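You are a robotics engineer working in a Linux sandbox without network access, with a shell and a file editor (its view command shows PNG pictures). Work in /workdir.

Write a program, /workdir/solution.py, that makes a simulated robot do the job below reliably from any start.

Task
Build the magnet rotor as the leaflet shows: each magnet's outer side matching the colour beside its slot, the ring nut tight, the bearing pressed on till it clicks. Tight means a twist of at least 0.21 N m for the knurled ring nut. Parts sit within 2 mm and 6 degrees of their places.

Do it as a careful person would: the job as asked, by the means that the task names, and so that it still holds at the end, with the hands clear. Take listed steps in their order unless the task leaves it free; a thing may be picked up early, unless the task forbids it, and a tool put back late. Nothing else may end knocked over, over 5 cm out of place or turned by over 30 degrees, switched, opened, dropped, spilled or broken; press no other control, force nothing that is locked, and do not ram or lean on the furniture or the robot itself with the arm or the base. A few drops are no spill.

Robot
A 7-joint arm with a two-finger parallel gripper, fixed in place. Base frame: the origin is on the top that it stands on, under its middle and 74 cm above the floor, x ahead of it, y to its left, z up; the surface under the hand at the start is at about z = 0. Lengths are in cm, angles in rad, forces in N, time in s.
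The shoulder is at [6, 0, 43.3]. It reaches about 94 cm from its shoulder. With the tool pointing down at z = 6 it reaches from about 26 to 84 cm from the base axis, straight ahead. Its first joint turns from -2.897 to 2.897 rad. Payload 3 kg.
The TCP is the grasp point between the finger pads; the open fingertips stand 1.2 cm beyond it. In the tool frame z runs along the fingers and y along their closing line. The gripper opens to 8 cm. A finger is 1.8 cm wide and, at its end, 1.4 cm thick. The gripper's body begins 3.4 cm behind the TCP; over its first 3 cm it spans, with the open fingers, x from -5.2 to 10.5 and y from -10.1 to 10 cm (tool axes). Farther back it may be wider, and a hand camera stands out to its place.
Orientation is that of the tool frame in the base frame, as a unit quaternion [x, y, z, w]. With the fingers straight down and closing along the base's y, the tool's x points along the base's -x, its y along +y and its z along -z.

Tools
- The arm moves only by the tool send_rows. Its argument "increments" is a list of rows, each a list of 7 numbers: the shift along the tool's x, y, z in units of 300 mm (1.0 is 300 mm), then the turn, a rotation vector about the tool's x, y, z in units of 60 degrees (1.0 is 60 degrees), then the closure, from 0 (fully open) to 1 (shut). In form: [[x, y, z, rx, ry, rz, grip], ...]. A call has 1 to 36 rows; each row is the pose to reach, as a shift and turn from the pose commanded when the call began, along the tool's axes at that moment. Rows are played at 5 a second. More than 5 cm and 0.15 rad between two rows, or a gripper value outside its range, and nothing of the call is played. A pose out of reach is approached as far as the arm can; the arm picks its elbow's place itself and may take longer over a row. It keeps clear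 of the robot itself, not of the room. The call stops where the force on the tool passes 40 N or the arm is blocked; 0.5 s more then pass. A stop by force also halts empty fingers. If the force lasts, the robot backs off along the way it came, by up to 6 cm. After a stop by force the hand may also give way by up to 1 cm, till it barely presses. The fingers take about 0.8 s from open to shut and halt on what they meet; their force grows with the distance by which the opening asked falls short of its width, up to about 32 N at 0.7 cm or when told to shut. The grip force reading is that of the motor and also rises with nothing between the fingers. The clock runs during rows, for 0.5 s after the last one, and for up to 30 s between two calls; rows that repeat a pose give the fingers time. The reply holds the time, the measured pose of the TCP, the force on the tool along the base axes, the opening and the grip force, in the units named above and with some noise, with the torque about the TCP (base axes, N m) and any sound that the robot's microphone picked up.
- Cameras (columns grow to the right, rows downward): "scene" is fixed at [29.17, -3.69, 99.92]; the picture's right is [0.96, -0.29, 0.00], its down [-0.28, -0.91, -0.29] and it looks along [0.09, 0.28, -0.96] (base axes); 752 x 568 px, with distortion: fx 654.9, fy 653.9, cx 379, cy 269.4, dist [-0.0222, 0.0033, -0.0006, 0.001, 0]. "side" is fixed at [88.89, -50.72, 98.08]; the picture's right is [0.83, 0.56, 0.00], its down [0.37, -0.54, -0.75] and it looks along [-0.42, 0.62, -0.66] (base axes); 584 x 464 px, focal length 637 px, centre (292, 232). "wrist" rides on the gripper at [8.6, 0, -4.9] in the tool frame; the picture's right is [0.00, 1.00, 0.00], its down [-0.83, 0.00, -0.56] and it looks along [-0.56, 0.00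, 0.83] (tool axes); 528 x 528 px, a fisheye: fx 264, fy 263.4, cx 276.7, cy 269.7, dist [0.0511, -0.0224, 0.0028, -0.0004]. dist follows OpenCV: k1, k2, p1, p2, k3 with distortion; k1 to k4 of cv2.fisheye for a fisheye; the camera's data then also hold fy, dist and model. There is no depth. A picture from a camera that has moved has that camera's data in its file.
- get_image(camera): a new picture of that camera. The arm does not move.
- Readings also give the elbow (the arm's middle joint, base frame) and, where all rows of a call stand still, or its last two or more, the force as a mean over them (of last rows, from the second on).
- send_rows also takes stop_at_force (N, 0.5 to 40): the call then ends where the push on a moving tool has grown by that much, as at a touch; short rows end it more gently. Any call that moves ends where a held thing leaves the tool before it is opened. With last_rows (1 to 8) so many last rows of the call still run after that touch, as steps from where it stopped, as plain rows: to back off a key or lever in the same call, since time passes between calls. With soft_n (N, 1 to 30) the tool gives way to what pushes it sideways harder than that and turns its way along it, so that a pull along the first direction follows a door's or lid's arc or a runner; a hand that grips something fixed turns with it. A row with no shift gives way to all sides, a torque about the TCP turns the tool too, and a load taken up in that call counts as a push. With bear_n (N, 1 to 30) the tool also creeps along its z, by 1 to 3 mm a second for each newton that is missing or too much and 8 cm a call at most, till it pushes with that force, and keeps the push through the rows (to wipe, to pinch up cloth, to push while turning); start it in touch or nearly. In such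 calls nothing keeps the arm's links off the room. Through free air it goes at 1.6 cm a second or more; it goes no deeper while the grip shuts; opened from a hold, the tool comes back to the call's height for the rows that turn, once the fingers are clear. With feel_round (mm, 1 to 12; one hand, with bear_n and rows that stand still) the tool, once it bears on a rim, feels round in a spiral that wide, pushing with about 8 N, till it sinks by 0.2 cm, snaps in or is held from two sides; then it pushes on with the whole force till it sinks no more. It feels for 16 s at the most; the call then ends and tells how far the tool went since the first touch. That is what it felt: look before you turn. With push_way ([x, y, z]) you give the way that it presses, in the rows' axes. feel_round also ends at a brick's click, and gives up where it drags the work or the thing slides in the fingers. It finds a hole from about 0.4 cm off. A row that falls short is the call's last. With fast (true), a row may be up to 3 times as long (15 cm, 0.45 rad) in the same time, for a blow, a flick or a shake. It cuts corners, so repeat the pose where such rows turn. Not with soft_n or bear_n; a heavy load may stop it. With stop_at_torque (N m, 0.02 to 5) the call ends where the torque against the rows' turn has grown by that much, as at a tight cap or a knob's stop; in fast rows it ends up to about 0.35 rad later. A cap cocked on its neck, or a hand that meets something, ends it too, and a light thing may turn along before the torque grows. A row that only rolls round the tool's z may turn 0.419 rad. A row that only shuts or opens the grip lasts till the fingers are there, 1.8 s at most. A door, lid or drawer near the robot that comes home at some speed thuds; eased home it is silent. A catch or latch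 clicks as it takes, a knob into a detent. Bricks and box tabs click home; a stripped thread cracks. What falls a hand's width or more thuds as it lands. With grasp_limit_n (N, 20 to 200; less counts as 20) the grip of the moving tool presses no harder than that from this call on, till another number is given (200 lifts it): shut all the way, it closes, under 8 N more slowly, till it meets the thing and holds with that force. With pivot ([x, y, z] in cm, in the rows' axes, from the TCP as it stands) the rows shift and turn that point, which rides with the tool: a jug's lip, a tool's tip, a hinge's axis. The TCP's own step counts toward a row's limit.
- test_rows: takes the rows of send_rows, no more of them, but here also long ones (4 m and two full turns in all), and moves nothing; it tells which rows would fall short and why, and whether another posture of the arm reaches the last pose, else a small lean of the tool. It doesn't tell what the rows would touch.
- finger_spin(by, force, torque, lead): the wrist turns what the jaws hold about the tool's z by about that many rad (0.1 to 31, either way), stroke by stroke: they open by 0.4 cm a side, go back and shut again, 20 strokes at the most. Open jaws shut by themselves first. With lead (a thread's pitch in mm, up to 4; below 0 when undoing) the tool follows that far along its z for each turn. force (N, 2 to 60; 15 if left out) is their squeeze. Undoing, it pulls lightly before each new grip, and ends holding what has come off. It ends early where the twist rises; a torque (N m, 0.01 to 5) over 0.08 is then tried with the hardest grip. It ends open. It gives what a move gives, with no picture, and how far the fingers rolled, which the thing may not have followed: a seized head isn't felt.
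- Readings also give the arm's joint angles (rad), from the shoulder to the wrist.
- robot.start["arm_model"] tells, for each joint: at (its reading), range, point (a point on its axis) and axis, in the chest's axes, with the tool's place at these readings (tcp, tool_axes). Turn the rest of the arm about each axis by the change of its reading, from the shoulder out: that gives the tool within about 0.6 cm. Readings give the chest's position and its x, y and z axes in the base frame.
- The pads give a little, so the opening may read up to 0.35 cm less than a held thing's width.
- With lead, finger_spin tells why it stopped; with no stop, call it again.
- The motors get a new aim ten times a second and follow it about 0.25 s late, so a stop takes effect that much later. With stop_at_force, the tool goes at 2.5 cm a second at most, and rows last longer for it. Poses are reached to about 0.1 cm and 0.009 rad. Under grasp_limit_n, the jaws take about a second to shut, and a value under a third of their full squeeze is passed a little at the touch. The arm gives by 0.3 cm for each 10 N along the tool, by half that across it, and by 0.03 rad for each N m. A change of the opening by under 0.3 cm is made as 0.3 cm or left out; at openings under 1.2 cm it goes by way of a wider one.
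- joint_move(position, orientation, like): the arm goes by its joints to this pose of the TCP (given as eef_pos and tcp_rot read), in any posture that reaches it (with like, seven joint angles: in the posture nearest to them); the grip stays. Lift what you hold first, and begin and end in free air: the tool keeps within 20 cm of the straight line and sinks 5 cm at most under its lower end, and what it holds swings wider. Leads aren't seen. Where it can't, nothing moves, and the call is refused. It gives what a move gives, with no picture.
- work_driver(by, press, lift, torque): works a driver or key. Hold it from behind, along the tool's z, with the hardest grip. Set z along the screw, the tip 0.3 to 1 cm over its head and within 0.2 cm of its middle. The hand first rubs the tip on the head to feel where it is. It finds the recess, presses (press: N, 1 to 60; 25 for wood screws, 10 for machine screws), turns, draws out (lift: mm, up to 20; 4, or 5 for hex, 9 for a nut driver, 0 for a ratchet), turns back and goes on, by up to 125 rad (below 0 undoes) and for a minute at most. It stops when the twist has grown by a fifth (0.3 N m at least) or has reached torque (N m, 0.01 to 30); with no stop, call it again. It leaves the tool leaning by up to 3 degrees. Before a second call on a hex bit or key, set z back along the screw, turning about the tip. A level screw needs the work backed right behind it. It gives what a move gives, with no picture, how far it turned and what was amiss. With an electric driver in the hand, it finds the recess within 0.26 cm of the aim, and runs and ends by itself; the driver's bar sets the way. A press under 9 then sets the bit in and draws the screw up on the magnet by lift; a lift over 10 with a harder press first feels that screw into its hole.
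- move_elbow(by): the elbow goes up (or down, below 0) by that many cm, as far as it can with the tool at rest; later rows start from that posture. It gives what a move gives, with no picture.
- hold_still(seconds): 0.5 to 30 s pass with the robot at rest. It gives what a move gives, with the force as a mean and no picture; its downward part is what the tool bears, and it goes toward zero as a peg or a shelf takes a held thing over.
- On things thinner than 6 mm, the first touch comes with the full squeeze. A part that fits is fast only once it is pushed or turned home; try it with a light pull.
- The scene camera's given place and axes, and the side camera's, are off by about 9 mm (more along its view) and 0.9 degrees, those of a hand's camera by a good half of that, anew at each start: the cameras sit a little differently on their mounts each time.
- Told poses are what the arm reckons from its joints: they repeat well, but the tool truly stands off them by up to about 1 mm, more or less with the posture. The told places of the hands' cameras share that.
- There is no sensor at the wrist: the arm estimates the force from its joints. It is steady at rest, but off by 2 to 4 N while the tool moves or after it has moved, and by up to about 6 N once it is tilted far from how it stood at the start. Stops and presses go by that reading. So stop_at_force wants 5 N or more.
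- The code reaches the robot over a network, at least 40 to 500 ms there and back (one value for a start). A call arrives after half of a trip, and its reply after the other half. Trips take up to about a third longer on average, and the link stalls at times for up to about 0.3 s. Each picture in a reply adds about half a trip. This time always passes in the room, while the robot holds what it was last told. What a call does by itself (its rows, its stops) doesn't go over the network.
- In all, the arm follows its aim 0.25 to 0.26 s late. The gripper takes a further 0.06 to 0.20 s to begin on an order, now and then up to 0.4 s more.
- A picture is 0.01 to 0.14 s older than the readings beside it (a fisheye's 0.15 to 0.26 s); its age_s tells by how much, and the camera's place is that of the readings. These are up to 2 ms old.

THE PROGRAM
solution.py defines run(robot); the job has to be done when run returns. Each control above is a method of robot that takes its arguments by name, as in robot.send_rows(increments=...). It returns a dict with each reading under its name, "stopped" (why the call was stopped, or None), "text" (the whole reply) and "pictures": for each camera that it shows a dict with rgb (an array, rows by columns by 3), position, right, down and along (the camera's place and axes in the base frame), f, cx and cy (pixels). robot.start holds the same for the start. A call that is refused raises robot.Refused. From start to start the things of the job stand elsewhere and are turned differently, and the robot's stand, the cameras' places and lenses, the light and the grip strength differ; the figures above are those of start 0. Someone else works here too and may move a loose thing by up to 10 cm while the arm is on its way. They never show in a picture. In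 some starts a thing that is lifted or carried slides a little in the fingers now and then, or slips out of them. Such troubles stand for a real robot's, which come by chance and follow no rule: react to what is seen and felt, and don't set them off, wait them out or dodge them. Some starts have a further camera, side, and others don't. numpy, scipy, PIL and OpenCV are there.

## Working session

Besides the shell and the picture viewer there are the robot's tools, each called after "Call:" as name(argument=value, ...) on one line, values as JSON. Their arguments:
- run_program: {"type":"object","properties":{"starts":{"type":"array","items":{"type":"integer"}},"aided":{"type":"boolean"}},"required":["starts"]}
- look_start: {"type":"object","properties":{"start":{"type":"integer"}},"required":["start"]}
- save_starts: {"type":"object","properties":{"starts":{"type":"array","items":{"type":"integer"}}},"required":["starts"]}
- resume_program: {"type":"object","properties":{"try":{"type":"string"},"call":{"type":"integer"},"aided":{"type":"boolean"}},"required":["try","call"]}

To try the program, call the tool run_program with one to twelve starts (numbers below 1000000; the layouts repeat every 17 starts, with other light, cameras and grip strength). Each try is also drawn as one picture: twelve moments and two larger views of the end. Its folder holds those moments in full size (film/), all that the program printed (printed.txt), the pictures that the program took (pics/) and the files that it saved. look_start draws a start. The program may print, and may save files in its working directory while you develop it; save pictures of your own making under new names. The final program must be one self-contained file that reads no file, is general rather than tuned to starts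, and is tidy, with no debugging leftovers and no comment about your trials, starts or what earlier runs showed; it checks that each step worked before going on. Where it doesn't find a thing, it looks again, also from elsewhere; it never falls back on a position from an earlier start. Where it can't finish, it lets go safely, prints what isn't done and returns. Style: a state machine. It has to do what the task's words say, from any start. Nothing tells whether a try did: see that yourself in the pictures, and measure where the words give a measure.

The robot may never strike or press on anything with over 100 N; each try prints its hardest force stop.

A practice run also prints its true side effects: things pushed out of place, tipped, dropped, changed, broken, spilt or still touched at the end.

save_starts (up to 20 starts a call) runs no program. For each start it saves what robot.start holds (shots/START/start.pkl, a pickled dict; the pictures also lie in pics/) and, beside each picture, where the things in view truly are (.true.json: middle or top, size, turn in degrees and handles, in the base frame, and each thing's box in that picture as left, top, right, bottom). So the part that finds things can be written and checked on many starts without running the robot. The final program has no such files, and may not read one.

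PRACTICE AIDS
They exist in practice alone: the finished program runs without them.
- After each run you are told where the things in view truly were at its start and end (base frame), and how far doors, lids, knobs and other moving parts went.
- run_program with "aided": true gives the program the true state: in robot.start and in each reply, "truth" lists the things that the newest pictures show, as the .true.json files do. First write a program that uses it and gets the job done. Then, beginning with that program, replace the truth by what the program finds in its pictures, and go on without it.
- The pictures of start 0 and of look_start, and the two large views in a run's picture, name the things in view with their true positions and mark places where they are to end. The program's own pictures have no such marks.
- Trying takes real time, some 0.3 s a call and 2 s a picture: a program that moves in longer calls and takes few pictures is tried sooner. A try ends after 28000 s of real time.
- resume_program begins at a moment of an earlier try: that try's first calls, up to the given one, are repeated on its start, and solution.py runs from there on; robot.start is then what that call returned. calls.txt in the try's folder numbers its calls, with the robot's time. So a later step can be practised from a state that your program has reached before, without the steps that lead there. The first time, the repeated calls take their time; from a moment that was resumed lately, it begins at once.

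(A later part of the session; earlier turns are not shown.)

View /workdir/pics/a.png

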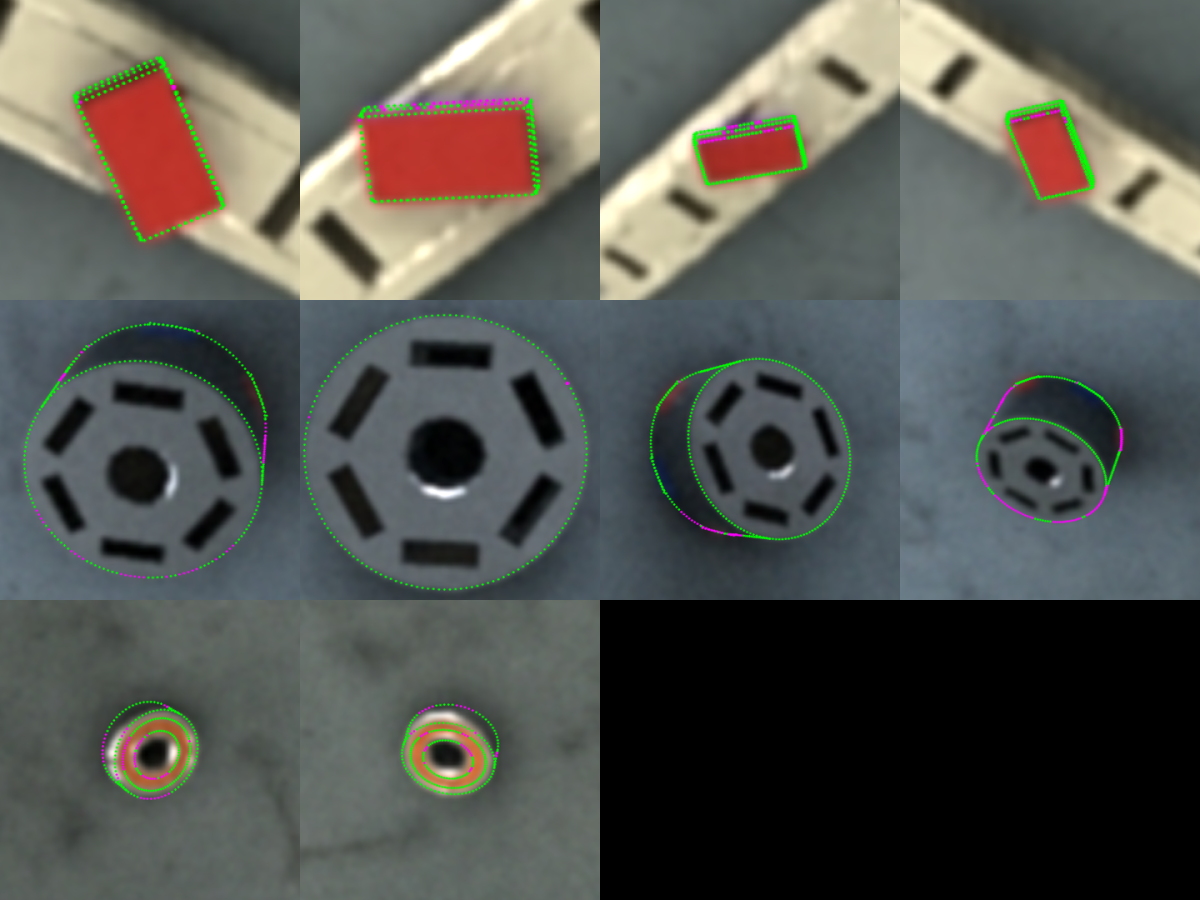

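```bash
cd /workdir; ls; wc -l src/*.py dev/*.py; cat dev/mk.sh; cat src/a_head.py src/b_shapes.py src/b_things.py
```

```text
dev
pics
runs
shots
solution.py
src
start0
   104 src/a_head.py
   104 src/b_shapes.py
   197 src/b_things.py
   293 src/c_arm.py
   202 src/d_view.py
   138 src/e_find.py
   126 src/f_bench.py
   186 src/g_scout.py
   277 src/h_job.py
    37 dev/cam.py
    63 dev/d1.py
    10 dev/dbg.py
    20 dev/e1.py
    30 dev/e2.py
    16 dev/e3.py
    29 dev/e4.py
    19 dev/e5.py
    25 dev/e6.py
    24 dev/e7.py
    24 dev/e8.py
    26 dev/fake.py
    35 dev/kin.py
    57 dev/lib0.py
    19 dev/lib1.py
    76 dev/log.py
    16 dev/meas.py
    10 dev/mont.py
    26 dev/stats.py
    10 dev/t.py
    18 dev/t1.py
    18 dev/t10.py
    24 dev/t11.py
    26 dev/t12.py
    13 dev/t13.py
    40 dev/t2.py
    26 dev/t3.py
     4 dev/t4.py
    13 dev/t5.py
    23 dev/t6.py
    14 dev/t7.py
    18 dev/t8.py
    30 dev/t9.py
     6 dev/view0.py
    70 dev/vis.py
  2542 total
#!/bin/bash
# usage: mk.sh [dev|final] [extra dev files]
cd /workdir
cat src/[a-h]_*.py > /tmp/sol.py
if [ "$1" = dev ]; then
  shift
  echo "STATES = [n for n in 'survey choose search approach grasp carry mount inspect tighten press accept recover finish give_up put_down stand_up regrip'.split() if hasattr(Job, n)]" >> /tmp/sol.py
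  cat dev/log.py "$@" >> /tmp/sol.py
fi
cp /tmp/sol.py solution.py; python -m pyflakes solution.py 2>/dev/null | head; python -c "import ast;ast.parse(open('solution.py').read())"; wc -l solution.py
"""Builds the magnet rotor: shaft, core, six magnets, balancing plate, ring nut, bearing.

Lengths are in cm, angles in rad, forces in N; places are in the base frame unless said otherwise.
"""
import time
from collections import namedtuple
from functools import cached_property
from itertools import product

import cv2
import numpy as np
from scipy import ndimage
from scipy.optimize import least_squares
from scipy.spatial.transform import Rotation

TAU = 2 * np.pi
UP = np.array([0.0, 0.0, 1.0])


class Trouble(Exception):
    """A step did not work out; the state machine decides how to go on."""


# ---------------------------------------------------------------- geometry

def turn(vector):
    return Rotation.from_rotvec(vector).as_matrix()


def wrap(angle, period=TAU):
    return (angle + period / 2) % period - period / 2


def heading(angle):
    """Level unit vector(s) at this angle."""
    return np.stack([np.cos(angle), np.sin(angle), np.zeros_like(angle)], axis=-1)


def bearing_of(vector):
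    return np.arctan2(vector[1], vector[0])


def turn_between(a, b):
    """The shortest turn, as a vector, that takes one unit vector to another."""
    axis = np.cross(a, b)
    return axis * np.arctan2(np.linalg.norm(axis), a @ b) / (np.linalg.norm(axis) + 1e-12)


def flat_distance(a, b):
    return float(np.hypot(a[0] - b[0], a[1] - b[1]))


class Pose(namedtuple("Pose", "p R")):
    """A place and an orientation; a * b is b, given in a's frame, seen from outside."""

    def __mul__(self, other):
        return Pose(self.p + self.R @ other.p, self.R @ other.R)

    def inverse(self):
        return Pose(-self.R.T @ self.p, self.R.T)

    def apply(self, points):
        return np.asarray(points, float) @ self.R.T + self.p

    def moved(self, shift):
        return Pose(self.p + shift, self.R)

    def raised(self, height):
        return self.moved(height * UP)

    def at_height(self, z):
        return self.raised(z - self.p[2])

    def turned(self, vector, about=None):
        about = self.p if about is None else about
        return Pose(about + turn(vector) @ (self.p - about), turn(vector) @ self.R)

    def angle_to(self, other):
        return Rotation.from_matrix(other.R @ self.R.T).as_rotvec()

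    def toward(self, other, share):
        return Pose(self.p + share * (other.p - self.p), turn(share * self.angle_to(other)) @ self.R)

    @property
    def yaw(self):
        return bearing_of(self.R[:, 0])


def upright(place, yaw=0.0):
    return Pose(np.array(place, float), turn(yaw * UP))


def tool_pose(place, yaw, lean=0.0):
    """Fingers down, the camera's side toward yaw; a lean above 0 tips the wrist to that side."""
    return Pose(np.array(place, float), turn(yaw * UP) @ turn([0, lean, 0]) @ np.diag([1.0, -1.0, -1.0]))


def along(poses, step=2.0):
    """Poses at short steps on straight lines through these."""
    way = [poses[0]]
    for a, b in zip(poses, poses[1:]):
        count = int(max(np.linalg.norm(b.p - a.p), 12 * np.linalg.norm(a.angle_to(b))) / step) + 1
        way += [a.toward(b, k / count) for k in range(1, count + 1)]
    return way


# ---------------------------------------------------------------- shapes

class Solid(namedtuple("Solid", "middle half round")):
    """A box along its frame's axes, or the upright cylinder that fills such a box."""

    def blocks(self, eye, points):
        """Tells for each point whether the solid lies between it and the eye."""
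        start, half = points - self.middle, self.half - 0.02
        ray = eye - points + 1e-9
        ends = np.stack([(-half - start) / ray, (half - start) / ray])
        enter, leave = ends.min(axis=0).max(axis=-1).clip(min=0), ends.max(axis=0).min(axis=-1).clip(max=1)
        if not self.round:
            return enter < leave
        start, ray = start[..., :2], ray[..., :2]
        nearest = np.clip(-(start * ray).sum(axis=-1) / (ray * ray).sum(axis=-1), enter, leave)
        return (enter < leave) & (np.linalg.norm(start + nearest[..., None] * ray, axis=-1) < half[0])

    def distance(self, points):
        """How far outside each point lies; below 0 inside."""
        offset = np.abs(points - self.middle)
        if self.round:
            offset[:, 0], offset[:, 1] = np.hypot(offset[:, 0], offset[:, 1]), 0
        outside = offset - self.half
        return np.linalg.norm(np.maximum(outside, 0), axis=1) + np.minimum(outside.max(axis=1), 0)

    def rim(self, z, inset=0.0, step=0.12):
        """The outline at a height, as rows of a point and a direction."""
        half_x, half_y = self.half[:2] - inset
        outline = circle(half_x, z, step) if self.round else rectangle(half_x, half_y, z, step)
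        return shifted(outline, upright([*self.middle[:2], 0]))

    def edges(self, eye):
        """The lines that bound the solid as seen from the eye."""
        bottom, top = self.middle[2] - self.half[2], self.middle[2] + self.half[2]
        if self.round:
            grazing = np.arccos(min(1.0, self.half[0] / flat_distance(eye, self.middle)))
            corners = self.half[0] * heading(bearing_of(eye - self.middle) + np.array([-grazing, grazing]))
        else:
            corners = self.half * [[1, 1, 0], [1, -1, 0], [-1, 1, 0], [-1, -1, 0]]
        sides = [line(self.middle + corner - self.half[2] * UP, self.middle + corner + self.half[2] * UP)
                 for corner in corners]
        return np.vstack([self.rim(bottom), self.rim(top), *sides])

    def surface(self):
        """Points on the wall and the top."""
        bottom, top = self.middle[2] - self.half[2], self.middle[2] + self.half[2]
        step = np.clip(self.half[:2].min() / 2, 0.3, 0.7) + self.half[:2].min() / 20
        levels = [(z, 0.0) for z in np.arange(top, bottom, -max(step, 0.8))]
        levels += [(top, inset) for inset in np.arange(step, self.half[:2].min(), step)]
        return np.vstack([self.rim(z, inset, step)[:, 0] for z, inset in levels])


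def box(x_from, x_to, y_from, y_to, z_from, z_to, is_round=False):
    low, high = np.array([x_from, y_from, z_from], float), np.array([x_to, y_to, z_to], float)
    return Solid((low + high) / 2, np.abs(high - low) / 2, is_round)


def block(length, width, z_from, z_to):
    return box(-length / 2, length / 2, -width / 2, width / 2, z_from, z_to)


def cylinder(diameter, z_from, z_to):
    return block(diameter, diameter, z_from, z_to)._replace(round=True)


def line(start, end, step=0.12):
    start, way = np.array(start, float), np.subtract(end, start)
    count = int(np.linalg.norm(way) / step) + 1
    return np.array([[start + (k + 0.5) / count * way, way / np.linalg.norm(way)] for k in range(count)])


def circle(radius, z, step=0.12):
    angles = np.linspace(0, TAU, int(TAU * radius / step) + 3, endpoint=False)
    return np.stack([radius * heading(angles) + z * UP, heading(angles + TAU / 4)], axis=1)


def rectangle(half_x, half_y, z, step=0.12):
    corners = [[half_x, half_y, z], [-half_x, half_y, z], [-half_x, -half_y, z], [half_x, -half_y, z]]
    return np.vstack([line(corners[k - 1], corners[k], step) for k in range(4)])


def shifted(edges, pose):
    return np.stack([pose.apply(edges[:, 0]), edges[:, 1] @ pose.R.T], axis=1)


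def repeated(edges, place, count):
    """Copies of edges at a place, evenly round the axis."""
    return np.vstack([shifted(edges, upright([0, 0, 0], k * TAU / count) * upright(place)) for k in range(count)])


def ring(inner, outer, z):
    """Points on a level ring."""
    return np.vstack([circle(radius, z, 0.15)[:, 0] for radius in np.arange(inner, outer + 0.01, 0.15)])


def frame(half_x, half_y, width, z):
    """Points on a level frame round a rectangle."""
    return np.vstack([rectangle(half_x + out, half_y + out, z)[:, 0] for out in np.arange(0, width + 0.01, 0.15)])


def lattice(x, y, z):
    return np.stack(np.meshgrid(x, y, z), axis=-1).reshape(-1, 3)


# ---------------------------------------------------------------- the things of the job

class Colour(namedtuple("Colour", "ranges wanted")):
    """Ranges of tint against the bare table; a | b is either of two colours, ~a is anything but a."""

    def holds(self, tints):
        inside = [((tints > low) & (tints < high)).all(axis=-1) for low, high in self.ranges]
        return np.any(inside, axis=0) == self.wanted

    def __or__(self, other):
        return Colour(self.ranges + other.ranges, True)

    def __invert__(self):
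        return Colour(self.ranges, not self.wanted)


def tint(light, warm, green):
    return Colour([np.transpose([light, warm, green])], True)


TABLE = tint((-0.5, 0.3), (-0.15, 0.07), (-0.09, 0.09))
STEEL = tint((-0.45, 0.8), (0.055, 0.22), (-0.08, 0.05))
BLACK = tint((-4, -0.52), (-0.35, 0.45), (-0.25, 0.2))
BRASS = tint((-0.7, 1.1), (0.55, 1.8), (0.08, 0.5))
ORANGE = tint((-1.1, 0.8), (0.36, 2.2), (-0.28, 0.06))
RED = tint((-1.3, 0.7), (0.35, 2.8), (-1.2, -0.17))
BLUE = tint((-1.3, 0.7), (-2.2, -0.33), (-0.45, 0.12))
BEIGE = tint((0.15, 1.0), (0.19, 0.45), (-0.08, 0.07))
PAPER = tint((0.55, 2.5), (-0.1, 0.33), (-0.12, 0.1))


class Kind:
    """A thing's shape, standing on its frame's origin, with the lines and the coloured patches that show on it.

    It looks the same again after a turn by period; 0 is for round things.
    """

    def __init__(self, name, solids, marks=(), patches=(), period=0.0):
        self.name, self.solids, self.marks, self.patches, self.period = name, solids, list(marks), patches, period
        self.height = max(solid.middle[2] + solid.half[2] for solid in solids)

    @cached_property
    def surface(self):
        return np.vstack([solid.surface() for solid in self.solids])

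    @cached_property
    def rims(self):
        return np.vstack([solid.rim(solid.middle[2] + side * solid.half[2], step=0.3)[:, 0]
                          for solid in self.solids for side in (-1, 1)])


Fallen = namedtuple("Fallen", "colour grip width tilts")


class Part(Kind):
    """A part of the rotor: where it is gripped, how wide it is there, and the heights of its foot when it
    first meets the rotor, when it has slid on, and when it is home.

    fallen is for when it lies anyhow: its colour from all sides, where it is gripped then and how wide it is
    there, and the tilts, best first, at which it is let go to stand it up. Either end of a reversible part may be up.
    """

    def __init__(self, name, grip, width, heights, fallen, reversible=True, **looks):
        super().__init__(name, **looks)
        self.grip, self.width, self.fallen, self.reversible = grip, width, fallen, reversible
        self.entry, self.rest, self.seat = heights


class Thing(namedtuple("Thing", "kind pose")):
    def at(self, pose):
        return Thing(self.kind, pose)

    @property
    def centre(self):
        return self.pose.apply(self.kind.height / 2 * UP)

    @property
    def lowest(self):
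        return self.pose.apply(self.kind.rims)[:, 2].min()

    @property
    def stands(self):
        return self.pose.R[2, 2] > 0.999

    def turned(self, vector):
        return self.at(self.pose.turned(vector, self.centre))

    def reversed(self):
        return self.turned(np.pi * self.pose.R[:, 0])

    def edges(self, eye):
        """The lines that face the eye, in the thing's own frame."""
        eye = self.pose.inverse().apply(eye)
        return np.vstack([solid.edges(eye) for solid in self.kind.solids] + self.kind.marks)

    def blocks(self, eye, points):
        own = self.pose.inverse()
        eye, points = own.apply(eye), own.apply(points)
        return np.any([solid.blocks(eye, points) for solid in self.kind.solids], axis=0)

    def clearance(self, points):
        """The least distance from the thing to these points."""
        near = self.pose.inverse().apply(points[np.abs(points - self.pose.p).max(axis=1) < 28])
        return min(solid.distance(near).min(initial=10.0) for solid in self.kind.solids)


class Backdrop(Thing):
    """A thing that could be taken for whatever stands in front of it, and so hides that too."""

    def blocks(self, eye, points):
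        return super().blocks(eye, eye + (points - eye) * eye[2] / np.maximum(eye[2] - points[..., 2:], 1.0))


def surface_of(things):
    return np.vstack([thing.pose.apply(thing.kind.surface) for thing in things])


def core_paint(side):
    """Points on the three red paint marks of the core, or for side -1 on the blue ones."""
    return repeated(line([0, -0.5, 3], [0, 0.5, 3]), [side * 2.66, 0, 0], 3)[:, 0]


def magnet_paint(side):
    """Points on the red half of a magnet, or for side -1 on the blue half."""
    across = np.linspace(-0.6, 0.6, 7)
    return np.vstack([lattice(side * np.array([0.08, 0.12, 0.16]), across, 2.92),
                      lattice(side * 0.25, across, np.linspace(0.3, 2.7, 6))])


def leaflet_row(height, *stretches):
    return LEAFLET_LEAN.apply(np.vstack([line([a, height, 0], [b, height, 0], 0.3)[:, 0] for a, b in stretches]))


SLOT_RADIUS = 2.05
RACK_POCKETS = [upright([3.2 * (k - 2.5), 0, 0.4]) for k in range(6)]
LEAFLET_LEAN = Pose(np.zeros(3), turn([1.103, 0, 0]))

SHAFT = Part(
    "shaft", grip=10.4, width=0.95, heights=(3.0, 1.2, 1.2), fallen=Fallen(~TABLE, 5.9, 1.4, [0]), reversible=False,
    solids=[cylinder(1.2, 0, 1.8), cylinder(2, 1.8, 3.4), cylinder(5.3, 3.4, 4), cylinder(1.4, 4, 7.6),
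            cylinder(1.1, 7.6, 9.4), cylinder(0.95, 9.4, 10.86)],
    marks=[circle(0.56, 8.4), circle(0.35, 11)],
    patches=[(STEEL, ring(1, 2.4, 4)), (~STEEL, ring(2.9, 3.3, 4)), (~BLACK, ring(1.8, 2.4, 4))])
CORE = Part(
    "core", grip=3.0, width=5.8, heights=(12.2, 5.2, 5.2), fallen=Fallen(~TABLE, 1.5, 5.8, [0, 0.25, 0.45, 1.75]),
    reversible=False, period=TAU / 3, solids=[cylinder(5.8, 0, 3)],
    marks=[circle(0.78, 3), repeated(rectangle(0.29, 0.84, 3), [SLOT_RADIUS, 0, 0], 6),
           repeated(rectangle(0.23, 0.67, 3), [2.65, 0, 0], 6)],
    patches=[(RED, core_paint(1)), (BLUE, core_paint(-1)), (~BLUE, ring(1, 1.6, 3))])
MAGNET = Part(
    "magnet", grip=3.2, width=1.6, heights=(8.2, 5.2, 5.2), fallen=Fallen(RED | BLUE, 2.4, 1.6, [0]),
    period=TAU, solids=[block(0.46, 1.58, 0.02, 2.9)],
    marks=[shifted(rectangle(1.46, 0.81, 0), Pose(1.46 * UP, turn([0, TAU / 4, 0])))],
    patches=[(RED, magnet_paint(1)), (BLUE, magnet_paint(-1))])
PLATE = Part(
    "plate", grip=1.35, width=5.7, heights=(12.2, 8.2, 8.2), fallen=Fallen(BRASS, 0.4, 5.7, [0, 0.3, 0.6]),
    solids=[cylinder(5.66, 0, 0.8)], marks=[circle(0.78, 0.8)],
    patches=[(BRASS, ring(1.1, 2.6, 0.8)), (~BRASS, ring(3.2, 3.7, 0.8))])
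NUT = Part(
    "ring nut", grip=1.45, width=2.8, heights=(12.2, 9.6, 9.0), fallen=Fallen(BLACK, 0.6, 2.8, [0, 0.3, 0.6]),
    solids=[cylinder(2.72, 0, 1.2)], marks=[circle(0.6, 1.2)],
    patches=[(BLACK, ring(0.15, 1.2, 1.2)), (~BLACK, ring(2, 2.3, 0.6))])
BEARING = Part(
    "bearing", grip=1.35, width=2.6, heights=(12.2, 10.7, 10.6), fallen=Fallen(~TABLE, 0.4, 2.6, [0, 0.3, 0.6]),
    solids=[cylinder(2.6, 0, 0.8)], marks=[circle(0.7, 0.8, 0.08), circle(1.06, 0.8, 0.08)],
    patches=[(ORANGE, ring(0.8, 0.95, 0.8)), (~ORANGE, ring(1.4, 1.85, 0.8)), (~RED, ring(1.4, 1.85, 0.8))])
ORDER = [SHAFT, CORE, *[MAGNET] * 6, PLATE, NUT, BEARING]

FIXTURE = Kind(
    "fixture", [block(7, 7, 0, 0.6), cylinder(4.8, 0.6, 3)], [repeated(circle(0.4, 0.65, 0.06), [2.7, 2.7, 0], 4)],
    [(BLUE, ring(0.9, 2.2, 3)), (BLACK, frame(2.7, 2.7, 0.6, 0.6)), (TABLE, frame(4.2, 4.2, 0.8, 0))], TAU / 4)
RACK = Kind("rack", [block(20.9, 3, 0, 1.2)], period=TAU / 2,
            patches=[(BEIGE, frame(9.9, 0.95, 0.3, 1.2)), (~BEIGE, frame(11, 2.1, 0.5, 1.2))])
STAND = Kind("stand", [block(6.4, 4, 0, 0.6), cylinder(2.8, 0.6, 2.6)], period=TAU / 2,
             patches=[(BEIGE, frame(2.2, 1.2, 0.6, 0.6)), (~BEIGE, frame(3.7, 2.5, 0.5, 0.6))])
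LEAFLET = Kind("leaflet", [box(-21, 21, 0, 29.7, -0.2, 0)])
LEAFLET_FOOT = Kind(
    "leaflet", [box(-21, 21, 0, 0.1, 0, 0.1)], period=TAU,
    patches=[(TABLE, lattice(np.arange(-21, 21, 0.3), [-1.0, -1.7], 0)),
             (~PAPER, leaflet_row(1.5, (-23.5, -21.5), (21.5, 23.5))),
             *((PAPER, leaflet_row(height, (-20.5, 20.5))) for height in (0.9, 3, 9, 16))])
PLATFORM = Thing(Kind("platform", [box(-19, 14.8, -12.6, 21.6, 6.6, 10.25)]), upright([0, 0, 0]))

FINGERTIP = 1.2
PALM = box(-2.2, 2.2, -10.2, 10.2, -11.5, -3.4)
WRIST = [box(-5.3, -2.2, -1.9, 1.9, -8.5, -4.4), box(7, 11.2, -1.7, 1.7, -8.8, -4.7), cylinder(10.5, -27, -10),
         box(2.2, 7.5, -0.7, 0.7, -10.4, -6.8), box(-2.5, 5, -10, 10, -15.5, -11)]
HAND_CORNERS = [[11.2, 0, -4.7], [-5.3, 0, -4.4]]  # what comes lowest when the tool leans


def hand(pose, gap, rest=WRIST):
    """The gripper at this opening, with the rest of the hand."""
    fingers = [box(-0.95, 0.95, side * gap / 2, side * (gap / 2 + thickness), z_from, z_to) for side in (-1, 1)
               for thickness, z_from, z_to in ((1.45, -0.6, FINGERTIP), (2.0, -1.6, -0.6), (2.7, -3.4, -1.6))]
    return Thing(Kind("hand", [PALM, *fingers, *rest]), pose)
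```

```bash
cd /workdir; cat src/c_arm.py
```

```text
# ---------------------------------------------------------------- the arm

class Kinematics:
    """The arm's joints, from the model that the robot gives."""

    FAMILIES = ([0.0, 0.5, 0.0, 2.3, 0.0, 0.4, 0.0],  # elbow up, to the left, to the right
                [1.3, 1.0, -1.0, 2.5, 1.7, 0.8, -1.1],
                [-1.3, 1.0, 1.0, 2.5, -1.7, 0.8, 1.1])

    def __init__(self, start):
        model, chest = start["arm_model"], np.array(start["chest position"])
        self.zero = np.array(model["at"])
        self.low, self.high = np.array(model["range"]).T + [[0.04], [-0.04]]
        self.low[5] = max(self.low[5], -0.3)  # beyond this the hand comes too near the forearm
        self.points = np.array(model["point"]) + chest
        self.axes = np.array(model["axis"]) / np.linalg.norm(model["axis"], axis=1)[:, None]
        self.tool = Pose(np.array(model["tcp"]) + chest, np.array(model["tool_axes"]).T)
        self.skew = np.array([np.cross(np.eye(3), axis) for axis in self.axes])
        self.shoulder = self.points[0]

    def forward(self, joints):
        """The tool's pose, and a point on each joint's axis and its direction."""
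        angle = (joints - self.zero)[:, None, None]
        turns = np.eye(3) + np.sin(angle) * self.skew + (1 - np.cos(angle)) * (self.skew @ self.skew)
        R, shift, points, axes = np.eye(3), np.zeros(3), np.empty((7, 3)), np.empty((7, 3))
        for k in range(7):
            points[k], axes[k] = R @ self.points[k] + shift, R @ self.axes[k]
            R = R @ turns[k]
            shift = points[k] - R @ self.points[k]
        return Pose(shift, R) * self.tool, points, axes

    def solve(self, pose, joints):
        """Joint angles near the given ones that reach the pose, or None."""
        for _ in range(30):
            tool, points, axes = self.forward(joints)
            error = np.r_[(pose.p - tool.p) / 30, tool.angle_to(pose)]
            if np.abs(error).max() < 5e-4:
                return joints
            jacobian = np.r_[np.cross(axes, tool.p - points).T / 30, axes.T]
            free = np.ones(7)
            for _ in range(2):
                step = free * (jacobian.T @ np.linalg.solve((jacobian * free) @ jacobian.T + 1e-4 * np.eye(6), error))
                free = free * ~(((joints <= self.low) & (step < 0)) | ((joints >= self.high) & (step > 0)))
            joints = np.clip(joints + step * min(1.0, 0.4 / np.abs(step).max()), self.low, self.high)
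        return None

    def follow(self, poses, joints):
        """The joint angles along a way, or None where it can't be followed."""
        track = []
        for pose in poses:
            before, joints = joints, self.solve(pose, joints)
            if joints is None or (track and np.abs(joints - before).max() > 0.5):
                return None
            track.append(joints)
        return np.array(track)

    def seeds(self, pose):
        """A first guess of the joint angles for each family of postures."""
        side = bearing_of(pose.p - self.shoulder)
        middle = (self.low[6] + self.high[6]) / 2
        for family in self.FAMILIES:
            joints = np.array(family)
            joints[0] += side
            joints[6] = middle + wrap(joints[6] + side + np.pi - pose.yaw - middle)
            yield np.clip(joints, self.low, self.high)

    def roomy(self, first, last, share, height):
        """An elbow-up posture with the tool well out and at this height, at a share of the way between two others."""
        sides = [bearing_of(self.forward(joints)[0].p - self.shoulder) for joints in (first, last)]
        side, joints = np.interp(share, [0, 1], sides), np.array(self.FAMILIES[0])
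        joints[0], joints[6] = side, np.interp(share, [0, 1], [first[6], last[6]])
        place = self.shoulder * [1, 1, 0] + 48 * heading(side) + height * UP
        solved = self.solve(tool_pose(place, self.forward(joints)[0].yaw), joints)
        return joints if solved is None else solved

    def legs(self, first, last):
        """Postures, a short way apart, that keep the tool level and at its height from one posture to another."""
        count = int((np.abs(last - first) / [1.2, 1, 1, 1, 1, 1, 2.5]).max()) + 1
        heights = np.linspace(*(self.forward(joints)[0].p[2] for joints in (first, last)), count + 1)
        legs = []
        for between, height in zip(np.linspace(first, last, count + 1)[1:-1], heights[1:]):
            tool = self.forward(between)[0]
            level = self.solve(tool_pose(tool.at_height(height).p, tool.yaw), between)
            legs.append(between if level is None else level)
        return legs + [last]

    def strain(self, track):
        """Grows as the joints come near their ends."""
        room = np.minimum(track - self.low, self.high - track).min(axis=0)
        wanted = np.array([0.3, 0.15, 0.3, 0.12, 0.3, 0.2, 0.35])
        return float((np.maximum(1 - room / wanted, 0) ** 2).sum())

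    def link_clearance(self, joints, obstacles):
        """The least distance between the forearm and the obstacles."""
        _, points, _ = self.forward(joints)
        spine = np.linspace(points[3], points[4], 8)
        high = obstacles[obstacles[:, 2] > spine[:, 2].min() - 12]
        return float(np.linalg.norm(high[:, None] - spine, axis=2).min()) - 7.5 if len(high) else 10.0


HIGH, LOW = 32.0, 17.0  # travel heights: above the leaflet, and above the parts

Route = namedtuple("Route", "way joints cost")  # poses from the travel height down, and the joints at the first


class Arm:
    """Moves the hand and keeps track of the pose that was commanded last."""

    def __init__(self, robot):
        self.robot, self.reply = robot, robot.start
        self.kinematics = Kinematics(robot.start)
        self.aim = self.pose
        self.gap_asked = min(8.0, self.gap)
        self.load = None  # what the hand holds, placed in the tool frame
        self.travel_height = HIGH
        self.way_out = []
        self.sounds = []

    @property
    def pose(self):
        return Pose(np.array(self.reply["eef_pos"], float), Rotation.from_quat(self.reply["tcp_rot"]).as_matrix())

    @property
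    def joints(self):
        return np.array(self.reply["joint angles"], float)

    @property
    def gap(self):
        return self.reply["finger_gap"]

    def call(self, control, **arguments):
        """Works one of the robot's controls; gives why it was stopped, or None."""
        try:
            self.reply = getattr(self.robot, control)(**arguments)
        except self.robot.Refused as refusal:
            raise Trouble(f"{control} was refused: {refusal}") from None
        if self.reply.get("heard"):
            self.sounds.append(str(self.reply["heard"]))
        self.aim = self.pose
        return self.reply["stopped"]

    def is_at(self, goal):
        return np.linalg.norm(self.pose.p - goal.p) < 0.2 and np.linalg.norm(self.pose.angle_to(goal)) < 0.02

    def send(self, poses, gap=None, **options):
        """Plays these poses as rows; gives why the call was stopped, or None."""
        self.gap_asked = self.gap_asked if gap is None else gap
        closure = float(np.clip(1 - self.gap_asked / 8, 0, 1))
        rows = [[*map(float, self.aim.R.T @ (pose.p - self.aim.p) / 30),
                 *map(float, self.aim.R.T @ self.aim.angle_to(pose) / (TAU / 6)), closure] for pose in poses]
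        stopped = self.call("send_rows", increments=rows, **options)
        if not stopped and "bear_n" not in options and self.is_at(poses[-1]):
            self.aim = poses[-1]
        return stopped

    def steps(self, goal, step, turn_step=0.13):
        count = int(np.ceil(max(np.linalg.norm(goal.p - self.aim.p) / step,
                                np.linalg.norm(self.aim.angle_to(goal)) / turn_step, 1)))
        return [self.aim.toward(goal, k / count) for k in range(1, count + 1)]

    def move(self, goal, step=3.0, gap=None, rest=0):
        """A straight move through free air."""
        for _ in range(4):
            stopped = self.send((self.steps(goal, step) + [goal] * rest)[:36], gap)
            if stopped:
                raise Trouble(f"the arm was stopped: {stopped}")
            if self.is_at(goal):
                return
        raise Trouble("the arm can't reach its aim")

    def place_exactly(self, goal, step=1.5, within=0.03):
        """Moves, then takes out what error is left."""
        self.move(goal, step, rest=1)
        for _ in range(4):
            if flat_distance(self.pose.p, goal.p) < within and abs(self.pose.p[2] - goal.p[2]) < 2 * within:
                break
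            self.aim = self.aim.toward(self.pose, 0.5)
            self.move(goal, rest=1)

    def touch(self, goal, force, step=0.25):
        """Moves slowly until something is met; tells whether it was."""
        for _ in range(4):
            rows = self.steps(goal, step)
            if self.send(rows[:36], stop_at_force=force):
                return True
            if len(rows) <= 36:
                break
        return False

    def bear_down(self, force, poses=None, **options):
        """Pushes straight down with this force, at rest or through these poses."""
        return self.send(poses or [self.aim] * 6, bear_n=force, push_way=(-self.aim.R[2]).tolist(), **options)

    def set_gap(self, gap):
        self.send([self.aim] * 3, gap)

    def grips(self, kind):
        """Tells whether the fingers stand as wide as they do on such a part."""
        return -0.4 < self.gap - kind.width < 0.2

    def take(self, part):
        """Notes that the fingers hold this part, which they have drawn to their middle."""
        place, axes = self.pose.inverse() * part.pose
        self.load = part.at(Pose(place * [1, 0, 1], axes))

    def held(self):
        """What the hand holds, as a list of things in the base frame."""
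        return [self.load.at(self.pose * self.load.pose)] if self.load else []

    @staticmethod
    def room(poses, gap, obstacles, load=None):
        """The least distance between the obstacles and the hand, with a load, at these poses."""
        things = [hand(pose, gap) for pose in poses] + [load.at(pose * load.pose) for pose in poses if load]
        return min(thing.clearance(obstacles) for thing in things)

    def route(self, poses, gap, obstacles, load=None):
        """Plans the way from the travel height down through these poses; None if there is none."""
        kinematics, best = self.kinematics, None
        outward = heading(bearing_of(poses[0].p - kinematics.shoulder))
        for shift in (0.0, 5.0, 10.0, -5.0):
            gate = poses[0].at_height(max(self.travel_height, poses[0].p[2])).moved(shift * outward)
            if shift and self.room(along([gate, poses[0]]), gap, obstacles, load) < 1.0:
                continue
            way_up = along([*poses[::-1], gate, gate.raised(3)], 3.0)
            for family, seed in enumerate(kinematics.seeds(poses[-1])):
                track = kinematics.follow(way_up, seed)
                if track is None or kinematics.link_clearance(track[0], obstacles) < 1.0:
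                    continue
                cost = kinematics.strain(track) + 0.25 * (family > 0) + 0.02 * abs(shift)
                if best is None or cost < best.cost:
                    best = Route([gate, *poses], track[-1], cost)
                if best.cost < 0.2:
                    return best
        return best

    def leave(self):
        """Goes straight up, then back out the way that it came in."""
        while self.way_out:
            pose = self.way_out[0]
            if flat_distance(pose.p, self.aim.p) < 4.0:
                pose = self.aim.at_height(max(pose.p[2], self.aim.p[2]))
            if np.linalg.norm(pose.p - self.aim.p) > 0.5:
                self.move(pose)
            self.way_out.pop(0)

    def is_free(self, legs, obstacles):
        """Tells whether the hand, its load and the forearm keep well clear from each posture to the next."""
        track = np.vstack([np.linspace(a, b, 9)[1:] for a, b in zip(legs, legs[1:])])[:-1]
        poses = [self.kinematics.forward(joints)[0] for joints in track]
        return (min(pose.p[2] for pose in poses) > self.travel_height - 2.5
                and self.room(poses, 8.0, obstacles, self.load) > 2.0
                and min(self.kinematics.link_clearance(joints, obstacles) for joints in track) > 2.0)

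    def transfers(self, route):
        """Lists of postures from over the tool to over a route: the lowest and the most direct first."""
        kinematics = self.kinematics
        for lift, stops in sorted(product((0, 3, 7, 12, 17, 23), range(3)), key=lambda way: way[0] + 8 * way[1]):
            height = self.travel_height + lift
            first, last = (kinematics.solve(pose.at_height(max(pose.p[2], height)), joints)
                           for pose, joints in ((self.aim, self.joints), (route.way[0], route.joints)))
            if first is not None and last is not None:
                shares = np.linspace(0, 1, stops) if stops > 1 else [0.5] * stops
                postures = [first, *(kinematics.roomy(first, last, share, height + 6) for share in shares), last]
                yield [first] + [leg for a, b in zip(postures, postures[1:]) for leg in kinematics.legs(a, b)]

    def travel(self, route, obstacles, gap=None):
        """Goes by the joints to the top of a route."""
        self.leave()
        gate = route.way[0]
        legs = next((legs for legs in self.transfers(route) if self.is_free(legs, obstacles)), None)
        if legs is None:
            raise Trouble("no free way for the arm")
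        poses = [self.kinematics.forward(joints)[0] for joints in legs]
        if poses[0].p[2] > self.aim.p[2] + 0.3:
            self.move(poses[0])
        for pose, joints in zip(poses[1:], legs[1:]):
            self.swing_to(pose, joints)
        self.way_out = [route.way[1], gate] if flat_distance(gate.p, route.way[1].p) > 1 else [gate]
        if not self.is_at(gate) or gap not in (None, self.gap_asked):
            self.move(gate, gap=gap, rest=1)

    def swing_to(self, goal, joints):
        try:
            stopped = self.call("joint_move", position=goal.p.tolist(), like=joints.tolist(),
                                orientation=Rotation.from_matrix(goal.R).as_quat().tolist())
        except Trouble:
            return self.move(goal)
        if stopped:
            raise Trouble(f"the arm was stopped: {stopped}")
        if self.is_at(goal):
            self.aim = goal
```

```bash
cd /workdir; cat src/d_view.py
```

```text
# ---------------------------------------------------------------- pictures

def sample(image, pixels):
    where = pixels.reshape(len(pixels), -1, 2).astype(np.float32)
    return cv2.remap(image, where, None, cv2.INTER_LINEAR).reshape(*pixels.shape[:-1], 3)


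def grid(middle, half, step):
    """A level square of points; the rows run along x."""
    offsets = step * np.arange(-round(half / step), round(half / step) + 1)
    x, y = np.meshgrid(offsets, offsets)
    return middle + np.stack([x, y, 0 * x], axis=-1)


class View:
    """A picture and the camera that took it; hand is the gripper, where the camera rides on it."""

    def __init__(self, picture, hand=None, mount=None):
        axes = Rotation.from_matrix(np.array([picture["right"], picture["down"], picture["along"]]).T)
        self.told = Pose(np.array(picture["position"], float), axes.as_matrix())
        self.camera = self.told if mount is None else self.told * mount
        self.focal = np.array([picture["f"], picture.get("fy", picture["f"])], float)
        self.centre = np.array([picture["cx"], picture["cy"]], float)
        self.lens = np.r_[picture.get("dist", []), np.zeros(5)]
        self.fisheye = picture.get("model") == "fisheye"
        self.image = cv2.GaussianBlur(np.asarray(picture["rgb"], np.float32), (0, 0), 0.7)
        self.hand = hand

    def project(self, points):
        seen = (points - self.camera.p) @ self.camera.R
        across, depth, k = seen[..., :2], seen[..., 2:], self.lens
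        if self.fisheye:
            radius = np.linalg.norm(across, axis=-1, keepdims=True) + 1e-9
            angle = np.arctan2(radius, depth)
            flat = across / radius * angle * np.polyval([k[3], k[2], k[1], k[0], 1], angle ** 2)
        else:
            flat = across / np.maximum(depth, 1.0)
            square = np.minimum((flat ** 2).sum(axis=-1, keepdims=True), 2.0)
            flat = flat * np.polyval([k[4], k[1], k[0], 1], square)
        return flat * self.focal + self.centre

    @cached_property
    def tints(self):
        """For each pixel: how much lighter, warmer and greener it is than the bare table round it."""
        tints = np.log(self.image + 4) @ np.float32([[1 / 3, 1, -0.5], [1 / 3, 0, 1], [1 / 3, -1, -0.5]])
        ground = grid(self.camera.at_height(0).p, 1.2 * self.camera.p[2], self.camera.p[2] / 25).reshape(-1, 3)
        ground = ground[self.shows(ground, [PLATFORM]) & (np.linalg.norm(ground, axis=1) < 90)]
        seen = sample(tints, self.project(ground))
        alike = (np.abs(seen[:, None] - seen[::3]) < [0.3, 0.08, 0.06]).all(axis=2)
        table = np.median(seen[alike[:, (alike.sum(axis=0) * (seen[::3, 0] < 5.0)).argmax()]], axis=0)
        small, local = cv2.resize(tints, None, fx=0.25, fy=0.25, interpolation=cv2.INTER_AREA) - table, 0
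        for leeway in ([0.55, 0.08, 0.06], [0.3, 0.05, 0.05]):
            bare = (np.abs(small - local) < leeway).all(axis=2, keepdims=True).astype(np.float32)
            local = cv2.GaussianBlur(small * bare, (0, 0), 7) / (cv2.GaussianBlur(bare, (0, 0), 7)[..., None] + 0.01)
        return tints - table - cv2.resize(local, tints.shape[1::-1])

    def has_colour(self, points, colour):
        return colour.holds(sample(self.tints, self.project(points)))

    def shows(self, points, things=()):
        """Tells for each point whether it is in the picture, and behind neither the hand nor the things."""
        pixels, size = self.project(points), np.array(self.image.shape[1::-1])
        shown = ((pixels > 4) & (pixels < size - 5)).all(axis=-1)
        if self.fisheye:
            shown &= np.linalg.norm((pixels - self.centre) / self.focal, axis=-1) < 1.0
        for thing in [*things, self.hand] if self.hand else things:
            shown &= ~thing.blocks(self.camera.p, points)
        return shown


class Outline:
    """The edges of a thing that a view should show, and where the picture has them."""

    def __init__(self, view, thing, others=()):
        edges = thing.edges(view.camera.p)
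        self.view, self.edges = view, edges[view.shows(thing.pose.apply(edges[:, 0]), [thing, *others])]
        placed = shifted(self.edges, thing.pose)
        along = view.project(placed[:, 0] + 0.01 * placed[:, 1]) - view.project(placed[:, 0])
        self.normals = along[:, ::-1] * [1, -1] / (np.linalg.norm(along, axis=1, keepdims=True) + 1e-9)
        self.pixels = self.weights = None

    def drawn(self, pose):
        return self.view.project(pose.apply(self.edges[:, 0]))

    def sharpness(self, pixels):
        """From 0 to 1: how much the colour changes across the edges at these pixels."""
        ahead, behind = (np.sqrt(sample(self.view.image, pixels + side * self.normals) + 4) for side in (0.9, -0.9))
        change = np.linalg.norm(ahead - behind, axis=-1)
        return change / (change + 1.0)

    def snap(self, pose, reach):
        """Looks for the true edges within so many pixels of where this pose puts them."""
        ladder = np.arange(-reach - 0.25, reach + 0.26, 0.25)
        pixels = self.drawn(pose) + ladder[:, None, None] * self.normals
        sharp = self.sharpness(pixels)
        peaks = (sharp[1:-1] >= sharp[:-2]) & (sharp[1:-1] >= sharp[2:])
        liked = sharp[1:-1] * peaks * (1 - 0.4 * (ladder[1:-1, None] / reach) ** 2)
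        best, each = liked.argmax(axis=0), np.arange(len(self.edges))
        self.pixels = pixels[best + 1, each]
        self.weights = np.clip((liked[best, each] - 0.15) / 0.4, 0, 1)

    def misfit(self, pose):
        return ((self.drawn(pose) - self.pixels) * self.normals).sum(axis=1)

    def agreement(self, pose):
        """For each edge point, from 0 to 1: how well the picture bears it out."""
        return self.weights * (np.abs(self.misfit(pose)) < 1.0)


def likeness(thing, views, others=(), poses=None, unseen=0.0):
    """The share of a thing's own colours that the views show, at its pose or at each of several near it.

    It is unseen where all its patches are hidden.
    """
    placings = [thing.pose] if poses is None else poses
    hits, count = np.full(len(placings), unseen), 1
    for view in views:
        for colour, points in thing.kind.patches:
            shown = points[view.shows(thing.pose.apply(points), [thing, *others])]
            if colour.wanted and len(shown):
                hits += view.has_colour(np.array([pose.apply(shown) for pose in placings]), colour).sum(axis=1)
                count += len(shown)
    return float(hits[0] / count) if poses is None else hits / count


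def displaced(pose, twist):
    return pose.turned(twist[3:]).moved(twist[:3])


def freedom(x=0.0, y=0.0, z=0.0, yaw=0.0):
    """The ways in which an upright thing may be off, each as a shift and turn of the likely size."""
    twists = np.diag([x, y, z, 0, 0, yaw])
    return twists[twists.any(axis=1)]


def pivot(thing, point, vector):
    """The twist that turns a thing round a point."""
    return np.r_[np.cross(vector, thing.pose.p - point), vector]


def fit(thing, views, twists, others=()):
    """Moves a thing along the twists until its edges lie on the pictures'; also gives how well they do."""
    def place(amounts):
        return displaced(thing.pose, amounts @ twists)

    def outlines_at(amounts):
        outlines = (Outline(view, thing.at(place(amounts)), others) for view in views)
        return [outline for outline in outlines if len(outline.edges) > 10]

    def best_of(trials):
        poses = [place(trial) for trial in trials]
        score = sum(outline.sharpness(np.array([outline.drawn(pose) for pose in poses])).sum(axis=1)
                    for outline in outlines)
        score *= 1 + likeness(thing, views, others, poses)
        return trials[np.argmax(score * (1 - 0.01 * (trials ** 2).sum(axis=1)))]

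    def misfits(amounts):
        pose = place(amounts)
        return np.concatenate([outline.weights * outline.misfit(pose) for outline in outlines] + [0.3 * amounts])

    amounts, unit = np.zeros(len(twists)), np.eye(len(twists))
    outlines, ladder = outlines_at(amounts), np.linspace(-2, 2, 21)
    if not outlines:
        return thing, 0.0
    amounts = best_of(np.array([a * unit[0] + b * unit[1] for a in ladder for b in ladder]))
    for direction in unit[::-1]:
        amounts = best_of(amounts + np.outer(ladder, direction))
    for reach in (3.0, 2.0, 1.5):
        outlines = outlines_at(amounts) or outlines
        for outline in outlines:
            outline.snap(place(amounts), reach)
        amounts = least_squares(misfits, amounts, loss="cauchy", f_scale=0.5).x
    agreement = np.concatenate([outline.agreement(place(amounts)) for outline in outlines])
    return thing.at(place(amounts)), float(agreement.mean())


def fit_mount(fixture, sightings, others=()):
    """How the camera truly sits on the hand, from views paired with where each puts the fixture.

    Gives the correction of the camera's pose, the fixture, and how well the pictures bear them out.
    """
    def unpack(values):
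        mount = displaced(upright([0, 0, 0]), values[:6] * [0.5, 0.5, 0.5, 0.01, 0.01, 0.01])
        for view, _ in sightings:
            view.camera = view.told * mount
        return mount, displaced(fixture.pose, values[6:] @ freedom(x=2, y=2, yaw=0.1))

    def misfits(values):
        pose = unpack(values)[1]
        return np.concatenate([outline.weights * outline.misfit(pose) for outline in outlines] + [0.3 * values])

    values = np.zeros(9)
    for loss, reach in (("soft_l1", 2.5), ("cauchy", 2.5), ("cauchy", 1.5)):
        outlines = [Outline(view, seen, others) for view, seen in sightings]
        for outline, (_, seen) in zip(outlines, sightings):
            outline.snap(seen.pose, reach)
        values = least_squares(misfits, values, loss=loss, f_scale=0.5).x
        mount, pose = unpack(values)
        sightings = [(view, fixture.at(pose)) for view, _ in sightings]
    return mount, fixture.at(pose), float(np.concatenate([outline.agreement(pose) for outline in outlines]).mean())
```

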